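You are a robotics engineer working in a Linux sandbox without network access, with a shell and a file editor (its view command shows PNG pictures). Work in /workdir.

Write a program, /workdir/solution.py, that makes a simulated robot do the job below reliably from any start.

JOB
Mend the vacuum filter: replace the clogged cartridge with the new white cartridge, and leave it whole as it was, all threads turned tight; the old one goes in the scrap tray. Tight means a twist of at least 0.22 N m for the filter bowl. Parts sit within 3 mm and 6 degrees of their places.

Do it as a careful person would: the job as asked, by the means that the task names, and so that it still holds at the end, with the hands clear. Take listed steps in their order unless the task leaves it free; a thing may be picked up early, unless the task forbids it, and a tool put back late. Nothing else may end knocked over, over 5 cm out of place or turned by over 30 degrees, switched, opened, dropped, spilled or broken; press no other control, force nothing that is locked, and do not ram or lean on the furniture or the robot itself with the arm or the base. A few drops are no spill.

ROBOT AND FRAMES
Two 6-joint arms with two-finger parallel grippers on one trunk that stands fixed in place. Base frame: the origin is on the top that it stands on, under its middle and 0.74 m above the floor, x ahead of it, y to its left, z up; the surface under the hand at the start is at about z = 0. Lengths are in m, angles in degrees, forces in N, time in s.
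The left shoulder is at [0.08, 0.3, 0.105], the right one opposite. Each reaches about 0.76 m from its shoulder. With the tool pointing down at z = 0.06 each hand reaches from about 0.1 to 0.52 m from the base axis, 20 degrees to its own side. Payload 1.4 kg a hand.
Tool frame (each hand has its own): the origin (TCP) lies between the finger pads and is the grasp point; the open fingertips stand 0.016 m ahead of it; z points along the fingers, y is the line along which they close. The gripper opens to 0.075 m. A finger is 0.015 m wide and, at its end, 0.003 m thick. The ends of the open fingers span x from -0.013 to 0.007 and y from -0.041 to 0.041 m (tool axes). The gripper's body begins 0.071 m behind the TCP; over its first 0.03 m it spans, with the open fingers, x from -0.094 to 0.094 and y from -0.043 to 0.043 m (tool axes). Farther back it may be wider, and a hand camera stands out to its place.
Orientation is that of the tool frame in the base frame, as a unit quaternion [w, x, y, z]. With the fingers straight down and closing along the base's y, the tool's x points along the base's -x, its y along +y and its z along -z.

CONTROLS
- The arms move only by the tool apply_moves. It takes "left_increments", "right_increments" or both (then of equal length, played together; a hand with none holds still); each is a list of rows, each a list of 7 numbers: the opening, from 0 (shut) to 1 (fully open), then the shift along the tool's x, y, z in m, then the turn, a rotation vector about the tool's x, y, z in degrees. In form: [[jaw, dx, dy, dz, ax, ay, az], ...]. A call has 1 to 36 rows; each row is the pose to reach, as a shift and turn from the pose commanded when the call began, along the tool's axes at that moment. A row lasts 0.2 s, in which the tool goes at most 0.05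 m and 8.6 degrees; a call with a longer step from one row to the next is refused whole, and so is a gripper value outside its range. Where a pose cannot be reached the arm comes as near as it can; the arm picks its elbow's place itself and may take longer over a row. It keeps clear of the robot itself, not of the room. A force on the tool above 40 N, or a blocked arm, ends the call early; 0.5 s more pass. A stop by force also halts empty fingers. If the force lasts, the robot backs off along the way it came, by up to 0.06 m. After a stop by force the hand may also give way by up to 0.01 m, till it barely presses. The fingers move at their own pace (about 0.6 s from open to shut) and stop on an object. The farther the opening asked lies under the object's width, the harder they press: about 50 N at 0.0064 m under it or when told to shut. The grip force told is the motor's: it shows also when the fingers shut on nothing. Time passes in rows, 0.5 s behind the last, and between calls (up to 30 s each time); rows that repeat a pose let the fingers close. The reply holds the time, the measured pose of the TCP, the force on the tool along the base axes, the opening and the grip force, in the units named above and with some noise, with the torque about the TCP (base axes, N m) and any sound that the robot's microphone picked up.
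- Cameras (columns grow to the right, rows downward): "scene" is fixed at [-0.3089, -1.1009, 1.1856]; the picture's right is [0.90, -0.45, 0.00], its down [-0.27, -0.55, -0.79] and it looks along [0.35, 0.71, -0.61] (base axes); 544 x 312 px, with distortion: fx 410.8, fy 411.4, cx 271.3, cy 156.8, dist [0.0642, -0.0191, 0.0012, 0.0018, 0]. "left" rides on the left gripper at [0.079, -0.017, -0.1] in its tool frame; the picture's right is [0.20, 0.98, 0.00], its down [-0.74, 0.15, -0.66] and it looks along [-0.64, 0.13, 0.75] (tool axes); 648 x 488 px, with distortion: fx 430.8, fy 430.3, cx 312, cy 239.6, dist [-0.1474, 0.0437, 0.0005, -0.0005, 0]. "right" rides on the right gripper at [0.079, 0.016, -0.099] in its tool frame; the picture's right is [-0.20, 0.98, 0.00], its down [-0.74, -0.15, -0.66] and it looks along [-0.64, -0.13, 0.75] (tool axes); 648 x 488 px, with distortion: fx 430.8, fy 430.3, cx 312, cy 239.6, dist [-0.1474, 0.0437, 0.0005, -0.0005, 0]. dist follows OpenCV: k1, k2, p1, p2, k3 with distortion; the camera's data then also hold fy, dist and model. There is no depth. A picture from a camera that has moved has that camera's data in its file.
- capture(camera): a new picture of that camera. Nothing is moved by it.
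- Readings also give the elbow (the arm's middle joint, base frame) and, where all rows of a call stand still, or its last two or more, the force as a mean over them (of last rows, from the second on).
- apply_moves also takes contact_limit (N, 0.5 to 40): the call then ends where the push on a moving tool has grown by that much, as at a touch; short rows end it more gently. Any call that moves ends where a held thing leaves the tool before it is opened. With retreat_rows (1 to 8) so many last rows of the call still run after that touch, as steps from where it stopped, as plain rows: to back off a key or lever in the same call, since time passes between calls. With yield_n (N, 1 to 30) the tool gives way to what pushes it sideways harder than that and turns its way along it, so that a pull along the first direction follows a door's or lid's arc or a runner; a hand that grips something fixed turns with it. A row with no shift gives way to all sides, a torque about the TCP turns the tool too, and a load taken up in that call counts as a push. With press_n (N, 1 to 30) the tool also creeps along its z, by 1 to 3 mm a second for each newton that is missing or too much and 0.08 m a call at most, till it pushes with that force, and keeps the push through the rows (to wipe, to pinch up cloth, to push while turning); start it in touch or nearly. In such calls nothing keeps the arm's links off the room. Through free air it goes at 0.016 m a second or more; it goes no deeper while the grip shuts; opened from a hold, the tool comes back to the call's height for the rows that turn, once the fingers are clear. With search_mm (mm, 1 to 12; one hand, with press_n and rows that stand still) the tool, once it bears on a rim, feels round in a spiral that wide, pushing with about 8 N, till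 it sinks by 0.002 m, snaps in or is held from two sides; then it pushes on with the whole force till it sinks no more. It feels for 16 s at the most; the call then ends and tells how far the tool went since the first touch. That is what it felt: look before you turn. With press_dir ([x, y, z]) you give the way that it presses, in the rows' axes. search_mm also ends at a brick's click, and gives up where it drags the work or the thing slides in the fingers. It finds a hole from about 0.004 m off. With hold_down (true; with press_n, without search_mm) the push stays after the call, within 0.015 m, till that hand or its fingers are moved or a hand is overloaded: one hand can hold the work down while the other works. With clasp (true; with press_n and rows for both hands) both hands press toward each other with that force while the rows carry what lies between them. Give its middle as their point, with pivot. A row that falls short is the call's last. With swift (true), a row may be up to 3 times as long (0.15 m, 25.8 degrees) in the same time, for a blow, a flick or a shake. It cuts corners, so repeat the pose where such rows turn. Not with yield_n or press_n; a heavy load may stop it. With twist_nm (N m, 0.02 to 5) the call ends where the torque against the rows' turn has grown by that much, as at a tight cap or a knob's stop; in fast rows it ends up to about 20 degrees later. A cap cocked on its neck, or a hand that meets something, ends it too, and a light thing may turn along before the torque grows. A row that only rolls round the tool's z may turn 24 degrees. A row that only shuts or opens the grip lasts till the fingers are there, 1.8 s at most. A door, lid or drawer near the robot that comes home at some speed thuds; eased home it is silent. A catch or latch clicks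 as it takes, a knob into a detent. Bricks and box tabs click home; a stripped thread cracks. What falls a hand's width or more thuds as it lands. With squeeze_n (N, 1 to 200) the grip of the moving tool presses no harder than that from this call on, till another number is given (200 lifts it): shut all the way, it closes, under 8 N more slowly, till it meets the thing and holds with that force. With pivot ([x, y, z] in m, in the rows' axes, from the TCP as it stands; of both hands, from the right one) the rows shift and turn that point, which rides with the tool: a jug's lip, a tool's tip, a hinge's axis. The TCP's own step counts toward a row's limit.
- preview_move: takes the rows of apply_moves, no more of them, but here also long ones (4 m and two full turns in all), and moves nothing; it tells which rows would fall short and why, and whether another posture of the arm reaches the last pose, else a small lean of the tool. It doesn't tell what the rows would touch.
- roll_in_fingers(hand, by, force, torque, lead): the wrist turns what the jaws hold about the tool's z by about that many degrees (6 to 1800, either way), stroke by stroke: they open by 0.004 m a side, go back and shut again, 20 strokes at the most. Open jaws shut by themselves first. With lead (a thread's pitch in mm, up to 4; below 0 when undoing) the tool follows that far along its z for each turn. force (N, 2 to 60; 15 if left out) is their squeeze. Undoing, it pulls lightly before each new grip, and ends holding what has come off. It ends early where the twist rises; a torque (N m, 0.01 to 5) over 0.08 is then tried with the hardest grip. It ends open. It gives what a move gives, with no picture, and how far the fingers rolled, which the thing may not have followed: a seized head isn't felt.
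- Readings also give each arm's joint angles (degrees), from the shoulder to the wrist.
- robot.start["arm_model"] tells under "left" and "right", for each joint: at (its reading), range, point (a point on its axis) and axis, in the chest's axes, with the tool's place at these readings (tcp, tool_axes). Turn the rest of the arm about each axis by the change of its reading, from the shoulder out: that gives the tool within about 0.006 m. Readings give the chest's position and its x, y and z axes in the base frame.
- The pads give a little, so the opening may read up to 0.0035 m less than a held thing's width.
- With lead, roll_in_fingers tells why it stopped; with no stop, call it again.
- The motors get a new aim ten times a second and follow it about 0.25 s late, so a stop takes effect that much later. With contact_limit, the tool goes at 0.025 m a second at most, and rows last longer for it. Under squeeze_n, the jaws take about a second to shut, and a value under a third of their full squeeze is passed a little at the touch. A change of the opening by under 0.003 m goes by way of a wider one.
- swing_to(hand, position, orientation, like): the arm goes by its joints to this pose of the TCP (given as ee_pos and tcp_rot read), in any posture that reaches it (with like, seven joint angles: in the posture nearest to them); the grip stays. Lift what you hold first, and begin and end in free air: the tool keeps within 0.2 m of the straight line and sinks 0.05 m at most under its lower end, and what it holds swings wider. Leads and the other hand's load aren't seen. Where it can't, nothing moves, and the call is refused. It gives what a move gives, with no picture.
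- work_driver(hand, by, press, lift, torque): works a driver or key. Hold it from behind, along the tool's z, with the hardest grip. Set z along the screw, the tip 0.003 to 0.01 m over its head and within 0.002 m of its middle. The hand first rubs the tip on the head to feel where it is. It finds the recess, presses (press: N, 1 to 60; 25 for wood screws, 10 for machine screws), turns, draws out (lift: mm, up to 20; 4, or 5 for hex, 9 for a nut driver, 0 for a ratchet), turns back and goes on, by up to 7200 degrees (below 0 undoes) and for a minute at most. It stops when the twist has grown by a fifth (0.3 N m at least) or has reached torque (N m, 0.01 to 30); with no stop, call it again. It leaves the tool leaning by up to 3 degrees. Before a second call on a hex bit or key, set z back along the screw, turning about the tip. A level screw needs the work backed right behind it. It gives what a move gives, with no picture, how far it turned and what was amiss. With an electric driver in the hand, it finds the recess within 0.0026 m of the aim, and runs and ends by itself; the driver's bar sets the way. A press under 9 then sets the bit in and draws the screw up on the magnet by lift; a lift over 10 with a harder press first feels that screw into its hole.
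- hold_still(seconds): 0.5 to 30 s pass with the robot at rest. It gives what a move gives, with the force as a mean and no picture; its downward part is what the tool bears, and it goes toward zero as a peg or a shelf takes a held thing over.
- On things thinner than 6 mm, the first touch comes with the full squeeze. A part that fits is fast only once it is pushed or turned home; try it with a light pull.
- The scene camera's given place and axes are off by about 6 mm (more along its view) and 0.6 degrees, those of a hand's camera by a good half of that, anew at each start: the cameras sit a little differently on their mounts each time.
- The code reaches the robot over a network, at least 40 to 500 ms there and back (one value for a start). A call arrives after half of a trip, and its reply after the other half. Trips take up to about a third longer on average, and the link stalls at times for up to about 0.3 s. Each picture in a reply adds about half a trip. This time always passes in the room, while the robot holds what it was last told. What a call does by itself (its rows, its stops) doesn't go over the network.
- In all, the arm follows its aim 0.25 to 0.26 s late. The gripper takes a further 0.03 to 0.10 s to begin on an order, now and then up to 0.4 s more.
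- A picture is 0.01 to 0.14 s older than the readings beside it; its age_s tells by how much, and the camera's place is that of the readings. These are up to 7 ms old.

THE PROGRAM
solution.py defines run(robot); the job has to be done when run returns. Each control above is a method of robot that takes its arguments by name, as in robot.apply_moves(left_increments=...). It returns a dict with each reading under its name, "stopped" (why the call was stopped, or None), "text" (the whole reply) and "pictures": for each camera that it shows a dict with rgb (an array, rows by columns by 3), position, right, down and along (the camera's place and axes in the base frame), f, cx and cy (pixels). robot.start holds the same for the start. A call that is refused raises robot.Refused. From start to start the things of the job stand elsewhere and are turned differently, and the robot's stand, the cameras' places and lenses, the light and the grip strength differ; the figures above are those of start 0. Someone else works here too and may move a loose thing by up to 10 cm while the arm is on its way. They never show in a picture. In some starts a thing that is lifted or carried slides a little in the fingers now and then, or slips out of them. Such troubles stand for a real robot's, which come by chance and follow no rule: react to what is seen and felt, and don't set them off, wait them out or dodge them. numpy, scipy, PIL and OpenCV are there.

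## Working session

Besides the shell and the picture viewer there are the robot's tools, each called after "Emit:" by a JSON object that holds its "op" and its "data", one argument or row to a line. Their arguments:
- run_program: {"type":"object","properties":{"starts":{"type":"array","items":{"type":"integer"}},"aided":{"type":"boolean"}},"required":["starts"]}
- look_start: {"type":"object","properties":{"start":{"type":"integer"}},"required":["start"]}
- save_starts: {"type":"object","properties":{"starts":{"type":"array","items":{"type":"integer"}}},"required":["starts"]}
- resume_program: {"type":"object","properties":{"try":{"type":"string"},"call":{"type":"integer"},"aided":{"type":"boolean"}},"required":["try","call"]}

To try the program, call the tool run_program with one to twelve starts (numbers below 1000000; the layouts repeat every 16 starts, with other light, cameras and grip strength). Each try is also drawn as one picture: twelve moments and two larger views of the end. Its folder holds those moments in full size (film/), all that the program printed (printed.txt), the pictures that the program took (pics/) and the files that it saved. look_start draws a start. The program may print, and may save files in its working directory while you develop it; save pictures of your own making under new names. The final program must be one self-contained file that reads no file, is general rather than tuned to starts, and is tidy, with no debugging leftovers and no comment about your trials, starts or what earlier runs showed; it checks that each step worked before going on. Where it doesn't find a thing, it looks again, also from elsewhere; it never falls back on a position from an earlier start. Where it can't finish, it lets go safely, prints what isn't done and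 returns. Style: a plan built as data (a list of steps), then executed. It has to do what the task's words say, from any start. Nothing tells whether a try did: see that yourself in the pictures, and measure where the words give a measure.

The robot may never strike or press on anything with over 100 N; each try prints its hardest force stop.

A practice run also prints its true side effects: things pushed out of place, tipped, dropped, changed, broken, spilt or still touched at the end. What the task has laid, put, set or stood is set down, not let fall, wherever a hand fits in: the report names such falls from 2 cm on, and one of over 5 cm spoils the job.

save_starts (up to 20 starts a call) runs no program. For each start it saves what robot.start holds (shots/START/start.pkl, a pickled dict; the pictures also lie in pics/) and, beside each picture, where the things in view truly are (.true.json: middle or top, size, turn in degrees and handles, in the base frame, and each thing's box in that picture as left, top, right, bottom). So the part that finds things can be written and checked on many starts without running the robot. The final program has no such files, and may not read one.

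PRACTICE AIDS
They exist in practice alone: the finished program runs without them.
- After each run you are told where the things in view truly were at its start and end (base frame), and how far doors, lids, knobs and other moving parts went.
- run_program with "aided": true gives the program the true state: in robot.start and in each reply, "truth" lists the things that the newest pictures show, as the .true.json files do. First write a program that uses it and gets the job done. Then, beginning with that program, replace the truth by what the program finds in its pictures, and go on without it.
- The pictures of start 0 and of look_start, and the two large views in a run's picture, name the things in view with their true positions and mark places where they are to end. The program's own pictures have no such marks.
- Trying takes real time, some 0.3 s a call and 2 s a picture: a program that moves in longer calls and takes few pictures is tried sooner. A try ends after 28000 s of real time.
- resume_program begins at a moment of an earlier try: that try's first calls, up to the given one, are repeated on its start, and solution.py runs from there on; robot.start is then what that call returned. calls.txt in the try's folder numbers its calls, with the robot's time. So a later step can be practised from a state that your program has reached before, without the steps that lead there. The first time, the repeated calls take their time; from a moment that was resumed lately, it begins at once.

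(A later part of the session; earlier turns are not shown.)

```bash
cd /workdir && sed -n 1,420p solution.py
```

```text
"""Mend the vacuum filter: bowl off, clogged cartridge into the scrap tray, white cartridge on, bowl back and tight.

Lengths are in metres and angles in radians unless a name says otherwise. A pose is a 4 x 4 matrix. The arm's
readings are some degrees and millimetres off, so every grasp and every fit is guided by the hand's camera, in whose
pictures the outlines of the parts are matched to models of their shape.
"""
from collections import namedtuple
from contextlib import suppress
from itertools import product

import cv2
import numpy as np
from numpy.linalg import inv, norm
from scipy.spatial import ConvexHull
from scipy.spatial.transform import Rotation

DEG = np.pi / 180
UP = np.array([0.0, 0.0, 1.0])
DOWN = np.diag([-1.0, 1.0, -1.0])


class Trouble(Exception):
    """A step did not work out; it may be tried again."""


# ------------------------------------------------------------------------------------------------------- geometry

def turn(vector):
    return cv2.Rodrigues(np.array(vector, float))[0]


def turn_of(matrix):
    return Rotation.from_matrix(matrix[:3, :3]).as_rotvec()


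def nearest_rotation(matrix):
    left, _, right = np.linalg.svd(matrix)
    return left @ right


def pose(rotation=np.eye(3), position=(0.0, 0.0, 0.0)):
    result = np.eye(4)
    result[:3, :3], result[:3, 3] = rotation, position
    return result


def raised(frame, height):
    return pose(position=height * UP) @ frame


def spun(angle):
    return pose(turn(angle * UP))


def carried(frame, points):
    return np.asarray(points) @ frame[:3, :3].T + frame[:3, 3]


def unit(vector):
    return vector / max(norm(vector), 1e-12)


def swing(source, target):
    """The shortest turn, as a vector, that takes one direction into another."""
    axis = np.cross(source, target)
    return unit(axis) * np.arctan2(norm(axis), np.dot(source, target))


def tilt_of(frame):
    return norm(swing(frame[:3, 2], UP))


def circle(radius, z, count=48):
    angles = np.arange(count) * 2 * np.pi / count
    return np.c_[radius * np.cos(angles), radius * np.sin(angles), np.full(count, z)]


def cylinder(radius, low, high, count=48):
    return np.vstack([circle(radius, low, count), circle(radius, high, count)])


def tube(start, end, radius):
    along = np.subtract(end, start)
    return cylinder(radius, 0, norm(along), 20) @ turn(swing(UP, unit(along + 1e-9))).T + start


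def rounded(half_x, half_y, corner):
    """A box's corners, each replaced by the given points."""
    return np.vstack([corner + [i * half_x, j * half_y, 0] for i in (-1, 1) for j in (-1, 1)])


# --------------------------------------------------------------------------------------------------------- shapes

# A part is convex. Its outline is sought by cues: (colour channel, the step in it from inside to outside).
# `seen` tells where: "clear" of the shape's other parts, "all" round, or on the "near" or "far" side of a disc.
Part = namedtuple("Part", "corners cues seen", defaults=((), "clear"))
# A shape is a thing in one of the ways that it can rest. Probes are points that show a certain colour class wherever
# it is seen from; `yaws` are the turns at which it looks different; `body` is the thing's upright frame within it;
# `slant` is the hand's lean that keeps it clear of the bench both before and after it gives the shape a quarter turn;
# `held` are the parts to go by when it is in the hand, if they differ.
Shape = namedtuple("Shape", "name parts probes radius height yaws body slant held",
                   defaults=([0], np.eye(4), 40 * DEG, None))
Placed = namedtuple("Placed", "shape pose")

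ON_BENCH = (("green", 0.2),)
DARK = (("light", 0.05),)

SEAT_Z = 0.052
SPIGOT_Z = 0.072
BOWL_Z = 0.040
TRAY_FLOOR_Z = 0.004
PITCH = 0.002


def head_shape():
    """The filter's head: plate, block, boss and the two hoses, which run along its x."""
    dome = np.vstack([circle(0.0045 * np.cos(a), 0.036 + 0.0045 * np.sin(a), 16) for a in np.linspace(0, 1.5, 5)])
    parts = [Part(rounded(0.0418, 0.0548, np.array([[0, 0, 0.0045]])), ON_BENCH),
             Part(rounded(0.0287, 0.0314, np.vstack([dome, circle(0.0045, 0.005, 16)])), ON_BENCH),
             Part(cylinder(0.024, BOWL_Z, SEAT_Z)), Part(cylinder(0.007, SEAT_Z, SPIGOT_Z, 12))]
    hose, sine, cosine = [], np.sin(np.linspace(0, np.pi / 2, 4)), np.cos(np.linspace(0, np.pi / 2, 4))
    for side in (-1, 1):
        path = np.vstack([[0, 0.049, 0.0226],
                          np.c_[0.0102 * (1 - cosine), 0.0617 + 0.0102 * sine, np.full(4, 0.0226)],
                          np.c_[0.0603 + 0.0102 * sine, np.full(4, 0.0719), 0.0124 + 0.0102 * cosine],
                          [0.0705, 0.0719, 0.005]]) * [1, side, 1]
        parts += [Part(tube(a, b, 0.00363), (("blue", -0.2),)) for a, b in zip(path, path[1:])]
        parts += [Part(tube([0, side * 0.036, 0.0226], [0, side * 0.05, 0.0226], 0.009)),
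                  Part(cylinder(0.008, 0, 0.005, 12) + [0.0705, side * 0.0719, 0])]
        hose += list(np.linspace(path[3], path[6], 7))
    block = np.vstack([rounded(0.025, 0.028, np.array([[0, 0, 0.012], [0, 0, 0.035]])), circle(0.015, 0.02, 6)])
    probes = [("blue", np.array(hose)), ("grey", block), ("bench", circle(0.092, 0.0, 14))]
    return Shape("filter", parts, probes, 0.1, SPIGOT_Z, range(0, 360, 12))


def cartridge_shape(name, colour):
    """A pleated tube between two dark caps."""
    radius, height = 0.018, 0.048
    foot = Part(cylinder(0.0178, 0.0004, 0.0054), DARK)
    top = Part(cylinder(0.0178, 0.0446, 0.0478), DARK + (("red", 0.08),) if colour == "brown" else DARK, "all")
    pleats = Part(cylinder(0.0172, 0.0054, 0.0446), ON_BENCH)
    around = np.vstack([circle(0.026, z, 10) for z in (0.0, height)])
    body = np.vstack([circle(0.01, z, 4) for z in (0.008, 0.016, 0.024)])
    probes = [("dark", circle(0.012, height, 8)), (colour, body), ("bench", around)]
    # Over the dark boss the foot's own outline is lost, but the lower end of clean pleats stands out.
    held = [foot._replace(cues=ON_BENCH + (("light", 0.4),)), top, pleats,
            Part(circle(0.0172, 0.0055), (("filled", -0.3),), "near")]
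    return Shape(name, [foot, top, pleats], probes, radius, height, held=held if colour == "pale" else None)


def bowl_shape():
    radius, height, ring = 0.027, 0.068, 0.0153
    glass = np.vstack([cylinder(0.0263, ring, height - 0.001), circle(0.0256, height)])
    parts = [Part(cylinder(0.0276, 0.0019, ring), DARK, "all"),
             Part(circle(0.0263, 0.0169), (("light", -0.06),), "near"),
             Part(circle(0.024, 0.0014), (("light", -0.06),), "far"),
             Part(glass, (("green", 0.1), ("light", -0.04)))]
    around = np.vstack([circle(0.038, z, 10) for z in (0.0, height)])
    probes = [("dark", circle(0.026, 0.007, 12)), ("haze", circle(0.015, height, 8)), ("bench", around)]
    return Shape("bowl", parts, probes, radius, height)


def tray_shape():
    """A square tray. Toward their foot its walls mirror the bench, and only a tinge of their red is left."""
    corner = np.vstack([circle(0.0082, z, 24) for z in (0.003, 0.0342)])
    floor = np.vstack([rounded(w, w, np.array([[0, 0, 0.02]])) for w in (0.015, 0.035, 0.047)])
    return Shape("scrap tray", [Part(rounded(0.0465, 0.0465, corner), (("red", -0.15), ("tinge", -0.08)))],
                 [("red", floor), ("bench", circle(0.088, 0.018, 12))], 0.075, 0.035, range(0, 90, 15))


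def finger_parts(opening):
    """The two fingers in the tool frame."""
    tip = np.array([[0.007, 0, 0.0151], [0.007, 0.002, 0.0151], [-0.0063, 0, 0.0151], [-0.0063, 0.002, 0.0151]])
    knee = np.array([[0.007, 0, -0.0127], [0.007, 0.0069, -0.0127], [-0.0274, 0, -0.0127]])
    root = np.array([[0.007, 0, -0.05], [0.007, 0.0225, -0.05], [-0.0434, 0, -0.05]])
    base = root * [1, 1.3, 1] - 0.03 * UP
    return [Part((np.vstack(corners) + [0, opening / 2, 0]) * [1, side, 1], cues) for side in (-1, 1)
            for corners, cues in (((tip, knee), DARK), ((knee, root), DARK), ((root, base), ()))]


def hand_points(opening):
    """Points all over the fingers, the front of the gripper's body and the camera, in the tool frame."""
    fingers = [np.linspace(corners[:, None], corners[None], 5).reshape(-1, 3) for corners, *_ in finger_parts(opening)]
    x, y = np.meshgrid(np.linspace(-0.094, 0.094, 13), np.linspace(-0.08, 0.08, 11))
    body = np.c_[x.ravel(), y.ravel(), np.full(x.size, -0.071)]
    return np.unique(np.vstack([*fingers, body, circle(0.025, -0.09, 8) + [0.08, 0, 0]]).round(4), axis=0)


def gap_to(placed, points):
    """How near the points come to a thing; below zero where they are inside it."""
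    local = carried(inv(placed.pose), points)
    walls = [ConvexHull(np.vstack([part.corners, part.corners - 0.001 * UP])).equations for part in placed.shape.parts]
    return min((local @ wall[:, :3].T + wall[:, 3]).max(axis=1).min() for wall in walls)


def toppled(shape, body, height, yaws, slant, probes):
    """A shape as it rests with its upright frame at `body`."""
    parts = [part._replace(corners=carried(body, part.corners)) for part in shape.parts
             if part.seen in ("clear", "all")]
    return Shape(shape.name, parts, probes, shape.radius, height, yaws, body, slant)


def lying(shape, colour, slant, rim_z):
    """A round thing on its side, its top toward x; it has a dark rim at a height above its foot."""
    half, radius = shape.height / 2, shape.radius
    body = pose(turn([0, 90 * DEG, 0]), [-half, 0, radius])
    middle = np.array([[x * half, y * radius, 1.6 * radius] for x in (-0.4, 0, 0.4) for y in (-0.5, 0, 0.5)])
    around = np.array([[x, y, radius] for x in (-half, 0, half) for y in (-radius - 0.012, radius + 0.012)])
    end = carried(body, circle(0.8 * radius, rim_z, 10))
    probes = [(colour, middle), ("bench", around), ("dark", end)]
    return toppled(shape, body, 2 * radius, range(0, 360, 15), slant, probes)


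def upended(shape, slant):
    body = pose(DOWN, shape.height * UP)
    probes = [(colour, carried(body, points)) for colour, points in shape.probes]
    return toppled(shape, body, shape.height, [0], slant, probes)


HEAD, BOWL, TRAY = head_shape(), bowl_shape(), tray_shape()
WHITE, CLOGGED = cartridge_shape("white cartridge", "pale"), cartridge_shape("clogged cartridge", "brown")
# The ways in which each thing can rest; each is a quarter turn farther from upright than the one before it.
RESTING = {HEAD.name: [HEAD],
           TRAY.name: [TRAY],
           BOWL.name: [BOWL, lying(BOWL, "haze", 36 * DEG, 0.002), upended(BOWL, 47 * DEG)],
           WHITE.name: [WHITE, lying(WHITE, "pale", 40 * DEG, 0.046)],
           CLOGGED.name: [CLOGGED, lying(CLOGGED, "brown", 40 * DEG, 0.046)]}


def upright(shape):
    return RESTING[shape.name][0]


def on_side(shape):
    return abs(shape.body[2, 2]) < 0.5


def width_of(shape, grip):
    """How wide a shape is between the fingers, which hold it across or by its two ends."""
    return upright(shape).height if abs((grip @ shape.body)[1, 2]) > 0.7 else 2 * shape.radius

# --------------------------------------------------------------------------------------------------------- vision

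# A match tells how many of a shape's outline points lie on an edge, and what share of those in sight that is.
Match = namedtuple("Match", "pose share count")
FULL_SHARE = 0.85


def merit_of(match):
    return match.share * match.count


def ramp(values, low, high):
    return np.clip((values - low) / (high - low), 0, 1).astype(np.float32)


def camera_pose(shot):
    return pose(nearest_rotation(np.array([shot["right"], shot["down"], shot["along"]], float).T), shot["position"])


class Picture:
    """A picture, its colours weighed against the green of the bench, and where its camera is taken to be."""

    def __init__(self, shot, camera):
        self.camera = camera
        self.focus = np.array([shot["f"], shot.get("fy", shot["f"])], float)
        self.middle = np.array([shot["cx"], shot["cy"]], float)
        self.distortion = np.array(shot.get("dist", np.zeros(5)), float)
        rgb = cv2.GaussianBlur(np.asarray(shot["rgb"], np.float32), (0, 0), 0.7) + 4
        red, green, blue = cv2.split(np.log(cv2.GaussianBlur(rgb, (0, 0), 0.8)))
        hue, warmth = green - (red + blue) / 2, red - blue
        bench = (hue > 0.08) & (hue < 0.3) & (abs(warmth) < 0.4) & (rgb[..., 1] > 60)
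        if bench.sum() < 200:
            raise Trouble("the bench is not in the picture")
        hue, warmth = hue / np.median(hue[bench]), warmth - np.median(warmth[bench])
        red, green, blue = cv2.split(rgb / np.median(rgb[bench], axis=0) * np.float32([0.96, 1.08, 0.96]))
        light = (red + green + blue) / 3
        plain = ramp(abs(warmth), 0.45, 0.25)
        grey = plain * ramp(hue, 0.65, 0.4) * ramp(hue, -1.5, -0.8)
        near, disc = np.ones((5, 5), np.uint8), cv2.getStructuringElement(cv2.MORPH_ELLIPSE, (25, 25))
        self.maps = {"light": light, "green": (green - (red + blue) / 2) / 0.12, "blue": (blue - red) / 0.8,
                     "red": (red - green) / 0.7, "tinge": np.minimum((red - green) / 0.7, 0.2),
                     "filled": cv2.morphologyEx(light, cv2.MORPH_CLOSE, disc)}
        self.classes = {"bench": plain * ramp(hue, 0.6, 0.8) * ramp(light, 0.3, 0.45),
                        "grey": grey,
                        "haze": plain * ramp(hue, 0.85, 0.7) * ramp(light, 0.55, 0.7),
                        "dark": plain * ramp(light, 0.75, 0.55),
                        "pale": cv2.dilate(grey * ramp(light, 0.6, 0.85), near),
                        "blue": cv2.dilate(ramp(warmth, -0.4, -0.7), near),
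                        "red": ramp(warmth, 0.4, 0.7) * ramp(hue, -0.8, -1.6),
                        "brown": cv2.dilate(ramp(warmth, 0.4, 0.7) * ramp(hue, -0.5, 0.2), near)}
        self.hidden = np.zeros_like(light)

    def project(self, points):
        """Pixels of points that are given in the camera's frame."""
        flat = points[..., :2] / np.maximum(points[..., 2:], 1e-3)
        x, y = flat[..., :1], flat[..., 1:]
        k1, k2, p1, p2, k3 = self.distortion
        r2 = np.minimum(x * x + y * y, 1.5)
        skew = np.concatenate([2 * p1 * x * y + p2 * (2 * x * x + r2), 2 * p2 * x * y + p1 * (2 * y * y + r2)], -1)
        return (flat * (1 + r2 * (k1 + r2 * (k2 + r2 * k3))) + np.clip(skew, -0.1, 0.1)) * self.focus + self.middle

    def pixels(self, points):
        return self.project(carried(inv(self.camera), points))

    @staticmethod
    def read(image, pixels):
        """The image's values at these pixels, NaN outside it."""
        flat = np.clip(pixels, -1e4, 1e4).reshape(-1, 2).astype(np.float32)
        rows = np.resize(flat, (len(flat) // 1000 + 1, 1000, 2))
        values = cv2.remap(image, rows, None, cv2.INTER_LINEAR, borderMode=cv2.BORDER_CONSTANT, borderValue=np.nan)
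        return values.ravel()[:len(flat)].reshape(pixels.shape[:-1])

    def share(self, colour, points):
        """How much of a colour class shows at these points (base frame); NaN where they are out of sight."""
        pixels = self.pixels(points)
        return np.where(self.read(self.hidden, pixels) < 0.5, self.read(self.classes[colour], pixels), np.nan)

    def outline(self, view, corners):
        """Points along a convex part's outline, their pixels and the outward normals there."""
        inside = carried(view, corners)
        flat = inside[:, :2] / np.maximum(inside[:, 2:], 1e-3) * self.focus
        hull = cv2.convexHull(flat.astype(np.float32), returnPoints=False)[:, 0]
        hull = np.r_[hull, hull[0]]
        length = np.r_[0, np.cumsum(norm(np.diff(flat[hull], axis=0), axis=1))]
        count = int(np.clip(length[-1] / 4, 16, 300))
        at = (np.arange(count) + 0.5) * length[-1] / count
        points = np.column_stack([np.interp(at, length, column) for column in corners[hull].T])
        pixels = self.project(carried(view, points))
        along = np.roll(pixels, -1, axis=0) - np.roll(pixels, 1, axis=0)
        return points, pixels, along[:, ::-1] * [1, -1] / np.maximum(norm(along, axis=1, keepdims=True), 1e-9)

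    def cover(self, view, parts, margin=0):
        """A mask of where the parts show."""
        mask = np.zeros(self.hidden.shape, np.uint8)
        for part in parts:
            pixels = np.clip(self.outline(view, part.corners)[1], -3000, 3000)
            cv2.fillPoly(mask, [np.round(pixels * 8).astype(np.int32)], 1, shift=3)
        return cv2.dilate(mask, np.ones((2 * margin + 1,) * 2, np.uint8)).astype(np.float32)

    def nearest_edges(self, pixels, normals, cues, reach):
        """How far out along each normal the cues' edge lies; NaN where there is none."""
        at = np.arange(-reach - 1.5, reach + 1.6, 0.5)
        sideways = normals[:, ::-1] * [1.2, -1.2]
        grid = np.array([(pixels + side * sideways)[:, None] + normals[:, None] * at[:, None] for side in (-1, 0, 1)])
        strength = 0
        for channel, step in cues:
            profile = self.read(self.maps[channel], grid).mean(axis=0)
            strength = np.maximum(strength, np.nan_to_num(profile[:, 4:] - profile[:, :-4]) / step)
        at, before, peak, after = at[3:-3], strength[:, :-2], strength[:, 1:-1], strength[:, 2:]
        merit = np.sqrt(peak) * (peak > 1) * (peak >= before) * (peak >= after) / (1 + (at / reach) ** 2)
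        best = np.arange(len(pixels)), merit.argmax(axis=1)
        shift = 0.25 * (before[best] - after[best]) / np.minimum(before[best] - 2 * peak[best] + after[best], -1e-6)
        return np.where(merit[best] > 0, at[best[1]] + shift, np.nan)

    def edge_points(self, view, parts, reach, masked):
        """Outline points that should be in sight, with their pixels, normals and distances to the picture's edges."""
        cover = self.cover(view, parts)
        rows = []
        for part in (part for part in parts if part.cues):
            points, pixels, normals = self.outline(view, part.corners)
            keep = self.read(self.hidden * masked, pixels + 3 * normals) + self.read(self.hidden * masked, pixels) < 0.1
            if part.seen == "clear":
                keep &= self.read(cover, pixels + 2 * normals) + self.read(cover, pixels + 4 * normals) < 0.4
            elif part.seen != "all":
                lower = ((self.project(carried(view, points - 0.002 * UP)) - pixels) * normals).sum(axis=1)
                keep &= lower > 1.5 if part.seen == "near" else lower < -1.5
            points, pixels, normals = points[keep], pixels[keep], normals[keep]
            rows.append((points, pixels, normals, self.nearest_edges(pixels, normals, part.cues, reach)))
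        return [np.concatenate(column) for column in zip(*rows)]

    def fit(self, parts, guess, doubt, reach=12, masked=True):
        """Move a shape from its guessed pose (base frame) till its outline lies on the picture's edges.

        `doubt` holds how far the guess may be off: three shifts and three turns, along the shape's own axes.
        """
        start, change = inv(self.camera) @ guess, np.zeros(6)

        def view_at(values):
            return start @ pose(turn(values[3:]), values[:3])

        for reach in np.maximum(reach * np.array([1, 0.8, 0.55, 0.35, 0.25, 0.15, 0.1, 0.1]), 2.5).round():
            points, pixels, normals, offsets = self.edge_points(view_at(change), parts, reach, masked)
            found = np.isfinite(offsets)
            if found.sum() < 12:
                return Match(guess, 0.0, 0)
            points, normals, edges = points[found], normals[found], (pixels + normals * offsets[:, None])[found]

            def misses(values):
                return ((self.project(carried(view_at(values), points)) - edges) * normals).sum(axis=1)

            for scale in (0.5 * reach, 0.3 * reach, 0.2 * reach):
                miss = misses(change)
                slopes = np.column_stack([(misses(change + step) - miss) / 1e-5 for step in np.eye(6) * 1e-5])
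                weights = 1 / (1 + (miss / scale) ** 2) / (3 * scale) ** 2
                change -= np.linalg.solve(slopes.T * weights @ slopes + np.diag(1 / np.square(doubt)),
                                          slopes.T * weights @ miss + change / np.square(doubt))
        good = int((abs(misses(change)) < 1.2).sum())
        return Match(self.camera @ view_at(change), good / len(found), good)

    def likeness(self, shape, frames, places):
        """How well the colours at a shape's probes agree with it, for one pose shifted to each of many places."""
        score = 1.0
        for colour, probes in shape.probes:
            shown = self.share(colour, places[:, None] + carried(frames, probes))
            in_sight = np.isfinite(shown).sum(axis=1)
            score = score * (0.05 + 2 * np.nansum(shown, axis=1) / (len(probes) + in_sight))
        return score ** (1 / len(shape.probes))

    def candidates(self, shape, attitudes, near=None, within=1.0):
        """The likeliest poses of a shape on the bench; for one on its side, colours tell the attitude only roughly."""
        x, y = np.meshgrid(np.arange(0.0, 0.62, 0.004), np.arange(-0.6, 0.7, 0.004))
        places = np.c_[x.ravel(), y.ravel(), np.zeros(x.size)]
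        if near is not None:
            places = places[norm(places[:, :2] - near[:2], axis=1) < within]
        places = places[self.share("bench", places + UP * min(shape.radius, 0.02)) < 0.7]
        if not len(places):
            return []
        scores = np.array([self.likeness(shape, attitude, places) for attitude in attitudes])
        found, each = [], 12 if on_side(shape) else 1
```

```bash
cd /workdir && sed -n 420,880p solution.py
```

```text
        found, each = [], 12 if on_side(shape) else 1
        while len(found) < 4 * each and scores.max() > 0.3:
            close = norm(places - places[scores.max(axis=0).argmax()], axis=1) < 0.02
            found += [pose(position=places[close][scores[which, close].argmax()]) @ attitudes[which]
                      for which in np.argsort(-scores[:, close].max(axis=1))[:each]]
            scores[:, close] = 0
        return found

    def find(self, shape, attitudes, near=None, within=1.0):
        """The match of a shape that rests on the bench, or None."""
        doubt = [0.01, 0.01, 0.01, 3 * DEG, 3 * DEG, 8 * DEG if len(shape.yaws) > 1 else 1e-4]
        matches = [self.fit(shape.parts, guess, doubt, 16) for guess in self.candidates(shape, attitudes, near, within)]
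        best = max(matches, key=merit_of, default=None)
        # A partial match may have caught only the edges along which it is shifted.
        if best is not None and 0.35 < best.share < FULL_SHARE:
            shifts = np.vstack([circle(reach * shape.radius, 0, 8) for reach in (0.17, 0.35)])
            shifted = [self.fit(shape.parts, pose(position=shift) @ best.pose, doubt, 16) for shift in shifts]
            matches += [match for match in shifted if match.share > FULL_SHARE]
        matches = [match for match in matches if match.share > 0.6 and match.count > 30
                   and self.likeness(shape, match.pose, np.zeros((1, 3)))[0] > 0.48]
        return max(matches, key=merit_of, default=None)


# ------------------------------------------------------------------------------------------------------------ arm

FULL_OPENING = 0.075
TRAVEL_Z = 0.155
CROSSBAR_ROW = 0.84
FINGER_ROOM = 0.018
OTHER_ARM_ROOM = 0.12
SQUEEZE_N = 30
Load = namedtuple("Load", "shape grip")


class Arm:
    """One arm. Its poses are the readings, put right by what its camera has shown."""

    def __init__(self, robot, side, seen):
        self.robot, self.side, self.seen = robot, side, seen
        model = robot.start["arm_model"][side]
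        chest = pose(np.array(robot.start["chest axes"], float).T, robot.start["chest position"])
        moving = np.ptp(model["range"], axis=1) > 0
        self.axes = np.array([unit(chest[:3, :3] @ axis) for axis in np.array(model["axis"])[moving]])
        self.points = carried(chest, np.array(model["point"])[moving])
        self.limits = (np.array(model["range"]) - np.array(model["at"])[:, None])[moving].T * DEG
        self.rest = chest @ pose(nearest_rotation(np.array(model["tool_axes"]).T), model["tcp"])
        self.take(robot.start)
        self.jaw = min(1.0, self.opening / FULL_OPENING)
        self.given_mount = inv(self.measured) @ camera_pose(robot.start["pictures"][side])
        self.mount, self.mount_merit = self.given_mount, 0
        self.slant, self.lift, self.offset = np.zeros(3), 0.0, np.zeros(3)
        self.load = None

    def take(self, reply):
        w, x, y, z = reply[f"{self.side}_tcp_rot"]
        self.measured = pose(Rotation.from_quat([x, y, z, w]).as_matrix(), reply[f"{self.side}_ee_pos"])
        self.opening = float(reply[f"{self.side}_grip_width"])
        self.force = np.array(reply[f"{self.side}_wrist_force"], float)
        self.torque = np.array(reply[f"{self.side}_torque"], float)

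    @property
    def tool(self):
        rotation = turn(self.heading(self.measured) @ self.slant) @ self.measured[:3, :3]
        return pose(rotation, self.measured[:3, 3] + self.lift * UP + rotation @ self.offset)

    def as_read(self, tool):
        """What the readings will be when the tool is at a pose."""
        position = tool[:3, 3] - self.lift * UP - tool[:3, :3] @ self.offset
        return pose(turn(self.heading(pose(position=position)) @ -self.slant) @ tool[:3, :3], position)

    def heading(self, tool):
        x, y, _ = tool[:3, 3] - self.points[0]
        return turn(np.arctan2(y, x) * UP)

    def place_of(self, tool):
        """A pose as seen from the arm's foot: bearing, distance, height, lean (sideways, inward) and roll."""
        x, y, _ = tool[:3, 3] - self.points[0]
        bearing = np.arctan2(y, x)
        local = turn(-bearing * UP) @ tool[:3, :3]
        lean = swing(-UP, local[:, 2])
        return np.r_[bearing, np.hypot(x, y), tool[2, 3], lean[:2], turn_of(turn(-lean) @ local @ DOWN)[2]]

    def pose_at(self, place):
        heading = turn(place[0] * UP)
        return pose(heading @ turn([*place[3:5], 0]) @ turn(place[5] * UP) @ DOWN,
                    heading @ [place[1], 0, place[2]] + self.points[0] * [1, 1, 0])

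    def posture(self, position, roll=0.0, lean=0.0):
        """The pose at a position with the fingers down, leaning outward and rolled from the arm's heading."""
        return self.pose_at([*self.place_of(pose(DOWN, position))[:3], 0, -lean, roll])

    def wrist_at(self, tool, margin=2 * DEG):
        """Points along the wrist with the tool at a pose; None if it is beyond the joints or near the other arm."""
        target = self.as_read(tool)
        place, joints = self.place_of(target), np.zeros(len(self.axes))
        joints[0], joints[-1] = place[0] * self.axes[0, 2], place[5] * self.axes[-1, 2]
        for _ in range(25):
            frame, axes, points = np.eye(4), [], []
            for axis, point, angle in zip(self.axes, self.points, joints):
                axes.append(frame[:3, :3] @ axis)
                points.append(carried(frame, point))
                rotation = turn(axis * angle)
                frame = frame @ pose(rotation, point - rotation @ point)
            frame = frame @ self.rest
            miss = np.r_[(target - frame)[:3, 3], 0.2 * turn_of(target[:3, :3] @ frame[:3, :3].T)]
            if norm(miss) < 3e-4:
                motor = points[-2] + np.outer([-0.04, 0.0, 0.03], axes[-2])
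                wrist = np.vstack([points[-3], motor, points[-1], points[-1] - 0.04 * axes[-1]])
                return wrist if abs(wrist[:, 1] + self.points[0, 1]).min() > OTHER_ARM_ROOM else None
            slopes = np.c_[np.cross(axes, frame[:3, 3] - points), 0.2 * np.array(axes)].T
            step = np.linalg.solve(slopes.T @ slopes + 1e-4 * np.eye(len(joints)), slopes.T @ miss)
            joints = np.clip(joints + step / max(1, norm(step) / 0.6), self.limits[0] + margin, self.limits[1] - margin)
        return None

    def reaches(self, tool, margin=2 * DEG):
        return self.wrist_at(tool, margin) is not None

    def row(self, origin, target):
        change = inv(origin) @ target
        return [float(value) for value in (self.jaw, *change[:3, 3], *(turn_of(change) / DEG))]

    def send(self, control, rows, **options):
        try:
            return control(**{f"{self.side}_increments": rows}, **options)
        except self.robot.Refused as refusal:
            raise Trouble(f"a move was refused: {refusal}") from refusal

    def keeps_clear(self, tool):
        """Whether the preview has the hand clear of the robot itself, even a little nearer to the arm's foot."""
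        nearer = self.as_read(self.pose_at(self.place_of(tool) - [0, 0.008, 0, 0, 0, 0]))
        text = self.send(self.robot.preview_move, [self.row(self.measured, nearer)])["text"]
        return "no clear posture" not in text or "other arm" in text

    def play(self, poses, **options):
        """Run through poses, one a row. Returns why the robot stopped early, if it did."""
        origin, poses = self.measured, [self.as_read(each) for each in poses]
        while poses:
            rows = []
            while poses and len(rows) < 36 and norm(turn_of(inv(origin) @ poses[0])) < 170 * DEG:
                last = poses.pop(0)
                rows.append(self.row(origin, last))
            reply = self.send(self.robot.apply_moves, rows, **options)
            self.take(reply)
            if self.load is not None and (self.opening < width_of(*self.load) - 0.006
                                          or "left the tool" in (reply["stopped"] or "")):
                raise Trouble(f"the {self.unload().name} has slipped out of the fingers")
            if reply["stopped"]:
                return reply["stopped"]
            origin = last
        return None

    def move(self, target, step=0.02, turn_step=7 * DEG, **options):
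        """Go to a pose, swinging round the arm's foot."""
        start, end = self.place_of(self.tool), self.place_of(target)
        span = end - start
        length = norm([span[0] * max(start[1], end[1]), span[1], span[2]])
        angle = np.hypot(span[0] + span[5], norm(span[3:5]) + abs(span[0]) * norm(start[3:5]))
        count = int(np.ceil(max(length / step, angle / turn_step, 0.1)))
        paces = np.r_[0.4, np.ones(count - 1), 0.6] if count > 2 else np.ones(count)
        return self.play([self.pose_at(start + span * share) for share in np.cumsum(paces) / paces.sum()], **options)

    def go(self, target, within=0.003, step=0.02):
        """Move through free air till the pose is reached; on the way down, feel for what may be in the way."""
        if target[2, 3] < min(self.tool[2, 3], TRAVEL_Z) - 0.01 and not self.lower(target, 12, 0.006):
            raise Trouble(f"something is in the way under the {self.side} hand")
        for _ in range(4):
            miss = inv(self.tool) @ target
            distance = norm(miss[:3, 3]) + 0.04 * norm(turn_of(miss))
            if distance < within:
                return
            aim = target if distance > 0.003 else self.tool @ pose(turn(turn_of(miss)), 0.6 * miss[:3, 3])
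            stopped = self.move(aim, step)
            if stopped:
                raise Trouble(f"the {self.side} hand was stopped on its way: {stopped}")

    def eased(self, tool, most_lean, pivot=None):
        """The pose, leant outward about a point no farther than the arm needs in order to reach it."""
        pivot = tool[:3, 3] if pivot is None else pivot
        across = np.cross(unit((pivot - self.points[0]) * [1, 1, 0]), UP)
        for lean in np.arange(0, most_lean + 1e-6, DEG):
            leaning = pose(turn(across * lean), pivot - turn(across * lean) @ pivot) @ tool
            if self.reaches(leaning, DEG):
                return leaning
        raise Trouble(f"the {self.side} arm does not reach that far")

    def over(self, target):
        """The pose at travelling height over another one; it keeps as little of that one's lean as the joints allow."""
        bearing, distance, _, sideways, inward, roll = self.place_of(target)
        for share in (0.0, 0.5, 1.0):
            with suppress(Trouble):
                place = [bearing, distance, TRAVEL_Z, share * sideways, share * inward, roll]
                return self.eased(self.pose_at(place), 45 * DEG)
        raise Trouble(f"the {self.side} arm does not get over that place")

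    def rise(self):
        if self.tool[2, 3] < TRAVEL_Z - 0.008:
            self.go(self.over(self.tool), 0.008)

    def travel(self, target, within=0.003):
        """Go up, across and down to a pose."""
        if norm((target - self.tool)[:2, 3]) > 0.015 or norm(turn_of(inv(self.tool) @ target)) > 20 * DEG:
            self.rise()
            if target[2, 3] < TRAVEL_Z - 0.015:
                self.go(self.over(target), 0.01)
        self.go(target, within)

    def set_jaw(self, opening, **options):
        self.jaw = min(1.0, opening / FULL_OPENING)
        self.play([self.tool], **options)

    def unload(self):
        """Note where the load has left the hand. Returns its shape."""
        (shape, grip), self.load = self.load, None
        self.seen[shape.name] = Placed(shape, self.tool @ grip)
        return shape

    def viewpoint(self, point):
        """A pose at travelling height from which the camera sees a point clear of the fingers."""
        for ahead, lean, roll in product((0.5, 0.3), range(0, 31, 6), (0, 35, -35, 70, -70, 100, -100)):
            sight = np.array([-ahead, -self.mount[1, 3] * 4, 1.0])
            tool = self.posture([point[0], point[1], TRAVEL_Z], roll * DEG, lean * DEG)
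            for _ in range(5):
                eye, ray = (tool @ self.mount)[:3, 3], tool[:3, :3] @ sight
                miss = point - eye - ray * (point[2] - eye[2]) / ray[2]
                tool = self.posture(tool[:3, 3] + 0.8 * miss, roll * DEG, lean * DEG)
            if norm(miss) < 0.015 and self.place_of(tool)[1] > 0.11 and self.reaches(tool):
                return tool
        return None

    def look(self):
        """Take a picture; find in it the camera's seat by the fingers, or how the load sits in them."""
        shot = self.robot.capture(camera=self.side)["pictures"][self.side]
        self.measured = camera_pose(shot) @ inv(self.given_mount)
        picture, fingers = Picture(shot, self.given_mount), finger_parts(self.opening)
        picture.hidden[int(CROSSBAR_ROW * len(picture.hidden)):] = 1
        if self.load is None:
            match = picture.fit(fingers, np.eye(4), [0.004] * 3 + [0.6 * DEG] * 3, 25)
            if merit_of(match) > self.mount_merit:
                self.mount, self.mount_merit = inv(match.pose) @ self.given_mount, merit_of(match)
        picture.camera = self.tool @ self.mount
        picture.hidden = np.maximum(picture.hidden, picture.cover(inv(self.mount), fingers, 3))
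        if self.load is not None:
            self.measure_load(picture)
            picture.hidden = np.maximum(picture.hidden,
                                        picture.cover(inv(self.mount) @ self.load.grip, self.load.shape.parts, 3))
        return picture

    def measure_load(self, picture):
        """Find how the load sits in the fingers, in which it may have slid down."""
        shape, grip = self.load
        doubt = [0.004, 0.0007, 0.004, 1 * DEG, 4 * DEG, 1e-4]
        best = max((picture.fit(shape.held or shape.parts, raised(self.tool @ grip, -slide), doubt, 12, masked=False)
                    for slide in np.linspace(0, 0.03, 7)), key=merit_of)
        if best.share > 0.3:
            self.load = Load(shape, inv(self.tool) @ best.pose)

    def level(self, picture, found):
        """Put the readings right by a shape that is known to rest on the bench. Returns its pose."""
        tcp = self.tool[:3, 3]
        rotation = turn(swing(found[:3, 2], UP))
        change = pose(rotation, tcp - rotation @ tcp)
        lift = -(change @ found)[2, 3]
        self.slant = self.slant + self.heading(self.tool).T @ turn_of(rotation)
        self.lift += lift
        picture.camera = raised(change, lift) @ picture.camera
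        return raised(change, lift) @ found

    def holding(self, grip, foot, roll):
        """The tool's pose that has a shape, gripped so, upright on a point."""
        plumb = self.posture(foot, roll)
        rotation = turn(swing((plumb @ grip)[:3, 2], UP)) @ plumb[:3, :3]
        return pose(rotation, foot - rotation @ grip[:3, 3])

    def lower(self, target, force, slack=0.003):
        """Go to a pose gently; a touch on the way ends it. Tells whether the pose was reached."""
        for _ in range(3):
            if not self.move(target, 0.004, contact_limit=force) or norm((target - self.tool)[:3, 3]) < slack:
                return True
        return False

    def open_for(self, shape, grip):
        self.set_jaw(width_of(shape, grip) + FINGER_ROOM)

    def shut_on(self, shape, grip):
        self.set_jaw(0, squeeze_n=SQUEEZE_N)
        if abs(self.opening - width_of(shape, grip) + 0.0015) > 0.004:
            self.open_for(shape, grip)
            raise Trouble(f"the fingers did not close on the {shape.name}")
        self.load = Load(shape, grip)

    def let_go(self):
        grip = self.load.grip
        self.open_for(self.unload(), grip)

# -------------------------------------------------------------------------------------------------------- looking

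LOOKOUTS = [(0.28, 0.16), (0.24, 0.0), (0.27, 0.34), (0.38, 0.05), (0.17, 0.12), (0.3, -0.15), (0.15, -0.08),
            (0.4, 0.25), (0.42, -0.12), (0.2, -0.25), (0.2, 0.42), (0.16, 0.24)]


class Lookout:
    """Finds the things with the hands' cameras and remembers where each was last seen."""

    def __init__(self, robot):
        self.seen = {}
        self.arms = [Arm(robot, "left", self.seen), Arm(robot, "right", self.seen)]
        self.arm = self.main = self.arms[0]
        self.picture = None

    @property
    def axis(self):
        return self.seen[HEAD.name].pose[:3, 3]

    @property
    def other(self):
        return next(arm for arm in self.arms if arm is not self.arm)

    def use(self, arm):
        """Change hands; the one that has been at work goes back to its own side."""
        if arm is not self.arm:
            self.arm.rise()
            self.arm.go(self.arm.over(self.arm.pose_at([0, 0.24, 0, 0, 0, 0])), 0.01, 0.03)
            self.arm = arm

    def look_at(self, point):
        """Take a picture of a point on the bench; False if the hand cannot."""
        viewpoint = self.arm.viewpoint(np.r_[point[:2], 0.02])
        if viewpoint is not None:
            self.arm.travel(viewpoint, 0.01)
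            self.picture = self.arm.look()
        return viewpoint is not None

    def spot(self, thing):
        """Whether the last picture shows a thing on the bench, whichever way it rests."""
        for shape in RESTING[thing.name]:
            match = self.picture.find(shape, [spun(yaw * DEG) for yaw in shape.yaws])
            if match is not None:
                self.seen[thing.name] = Placed(shape, match.pose)
                return True
        return False

    def search(self, thing):
        """Find a thing on the bench, beginning where it was last seen."""
        points = list(LOOKOUTS)
        if thing.name in self.seen:
            last = self.seen[thing.name].pose[:2, 3]
            points = [last] + sorted(points, key=lambda point: norm(point - last))
        for arm, point in product([self.arm, self.other] if self.arm.load is None else [self.arm], points):
            self.use(arm)
            if self.look_at(point):
                for other in (WHITE, TRAY):
                    if other is not thing and other.name not in self.seen:
                        self.spot(other)
                if self.spot(thing):
                    return self.seen[thing.name]
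        raise Trouble(f"the {thing.name} is nowhere to be seen")

    def follow(self, thing, screens=()):
        """Take a picture from here and put a thing's place and the arm's readings right by it; False if it is gone."""
        self.picture = self.arm.look()
        shape, last = self.seen[thing.name]
        doubt = [0.004, 0.004, 0.003, 1.2 * DEG, 1.2 * DEG, 2 * DEG if len(shape.yaws) > 1 else 1e-4]
        for shifts in (np.zeros((1, 3)), circle(0.006, 0, 6)):
            match = max((self.picture.fit(shape.parts + list(screens), pose(position=shift) @ last, doubt, 14)
                         for shift in shifts), key=merit_of)
            if match.share > 0.6 and match.count > 40:
                break
        else:
            match = self.picture.find(shape, [pose(last[:3, :3])], last[:3, 3], 0.03)
        if match is not None:
            self.seen[thing.name] = Placed(shape, self.arm.level(self.picture, match.pose))
        return match is not None

    def see_head(self):
        if not self.follow(HEAD, [Part(cylinder(BOWL.radius, SEAT_Z, BOWL_Z + BOWL.height))]):
            raise Trouble("the filter cannot be made out")

    def height_on_filter(self, thing):
        """How high a thing's foot was last seen on the filter; None if it is not there."""
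        foot = self.seen[thing.name].pose[:3, 3] if thing.name in self.seen else np.zeros(3)
        return foot[2] if foot[2] > 0.03 and norm((foot - self.axis)[:2]) < 0.012 else None

    def match_on_filter(self, thing, heights):
        """The best match of a thing on the filter in the last picture, or None if its colours are not there."""
        doubt = [0.001, 0.001, 0.003, 1.5 * DEG, 1.5 * DEG, 1e-4]
        match = max((self.picture.fit(thing.parts, pose(position=self.axis + height * UP), doubt, 8)
                     for height in heights), key=merit_of)
        colour, probes = thing.probes[0 if thing is BOWL else 1]
        shown = np.nan_to_num(self.picture.share(colour, carried(match.pose, probes))).mean()
        return match if match.share > 0.35 and match.count > 40 and shown > 0.25 else None

    def survey(self):
        """Look at the filter and note what is on it. A cartridge under the bowl stays as it was last seen."""
        self.use(self.main)
        viewpoint = self.arm.viewpoint(self.axis + 0.02 * UP)
        if viewpoint is None:
            raise Trouble("the filter is out of reach")
        self.arm.travel(viewpoint, 0.005)
        self.see_head()
        for thing, heights in ((BOWL, (BOWL_Z, BOWL_Z + 0.006)), (CLOGGED, (SEAT_Z,)), (WHITE, (SEAT_Z,))):
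            match = self.match_on_filter(thing, heights)
            if match is not None:
                self.seen[thing.name] = Placed(thing, match.pose)
                if thing is BOWL:
                    return
            elif self.height_on_filter(thing) is not None:
                self.seen[thing.name] = Placed(thing, pose(position=self.axis))


# ------------------------------------------------------------------------------------------------------- handling

ROLLS = np.arange(-100, 101, 20) * DEG
HOVER = 0.032
WRIST_RADIUS = 0.05
# The outline of the gripper's body and of its camera, with some room to spare.
BODY_RIM = np.vstack([circle(0.06, -0.071, 16) - [0.044, 0, 0], circle(0.03, -0.075, 8) + [0.075, 0, 0]])
EASY, FEASIBLE = 0.45, 1.0
# Where to look for a free place.
BETWEEN_ARMS, FARTHER_ON = [(0.2, 0.04), (0.28, -0.04), (0.2, -0.08)], [(0.3, 0.1), (0.28, 0.24)]
# A hold is a pose of the tool and the pose of a shape in the tool frame.
Hold = namedtuple("Hold", "tool grip")
# The hand comes from above (side 0) or at a slant from one of two sides; a thing on its side may be held by its ends.
Style = namedtuple("Style", "side by_ends")
FROM_ABOVE, RIGHTING = Style(0, False), Style(1, False)
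STYLES = [FROM_ABOVE, Style(0, True), RIGHTING, Style(-1, False)]


def grip_on(shape, style=FROM_ABOVE):
    """Where a shape's foot lies in the tool frame when it is gripped in a style."""
    if on_side(shape):
        tcp = [0.29 * style.side * upright(shape).height, 0, max(shape.radius, 0.025)]
    else:
        tcp = [0, 0, max(shape.height - (0.018 if style.side else 0.032), 0.03)]
    return inv(pose(turn([0, style.side * shape.slant, 0]) @ DOWN, tcp)) @ spun(style.by_ends * np.pi / 2)


class Handling(Lookout):
    """Picks things up from the bench and sets them down."""

    def __init__(self, robot):
        super().__init__(robot)
        self.missed = []

    def clutter(self, points, known):
        """How far the last picture shows something else than the bench at some points; NaN behind the known things."""
        picture = self.picture
        masks = sum(picture.cover(inv(picture.camera) @ placed.pose, placed.shape.parts, 3) for placed in known)
        return np.where(picture.read(masks, picture.pixels(points)) > 0.5, np.nan, 1 - picture.share("bench", points))

    def overhang(self, points, known):
        """The share of some points under which something tall stands, for the bench shows at no height there."""
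        columns = self.clutter(points * [1, 1, 0] + np.linspace(0, 0.08, 5)[:, None, None] * UP, known)
        return np.mean((columns[0] > 0.3) & (np.fmin.reduce(columns) > 0.3))

    def hindrance(self, arm, shape, hold):
        """How awkward a hold is for the open hand and its arm; infinite where the arm does not get there."""
        place = arm.place_of(raised(hold.tool, shape.height + HOVER - hold.tool[2, 3]))
        wrist = arm.wrist_at(hold.tool)
        if wrist is None or not any(arm.reaches(arm.pose_at(place - [0, 0, 0, 0, lean, 0])) for lean in (0, 8 * DEG)):
            return np.inf
        own = [Placed(shape, hold.tool @ hold.grip)]
```

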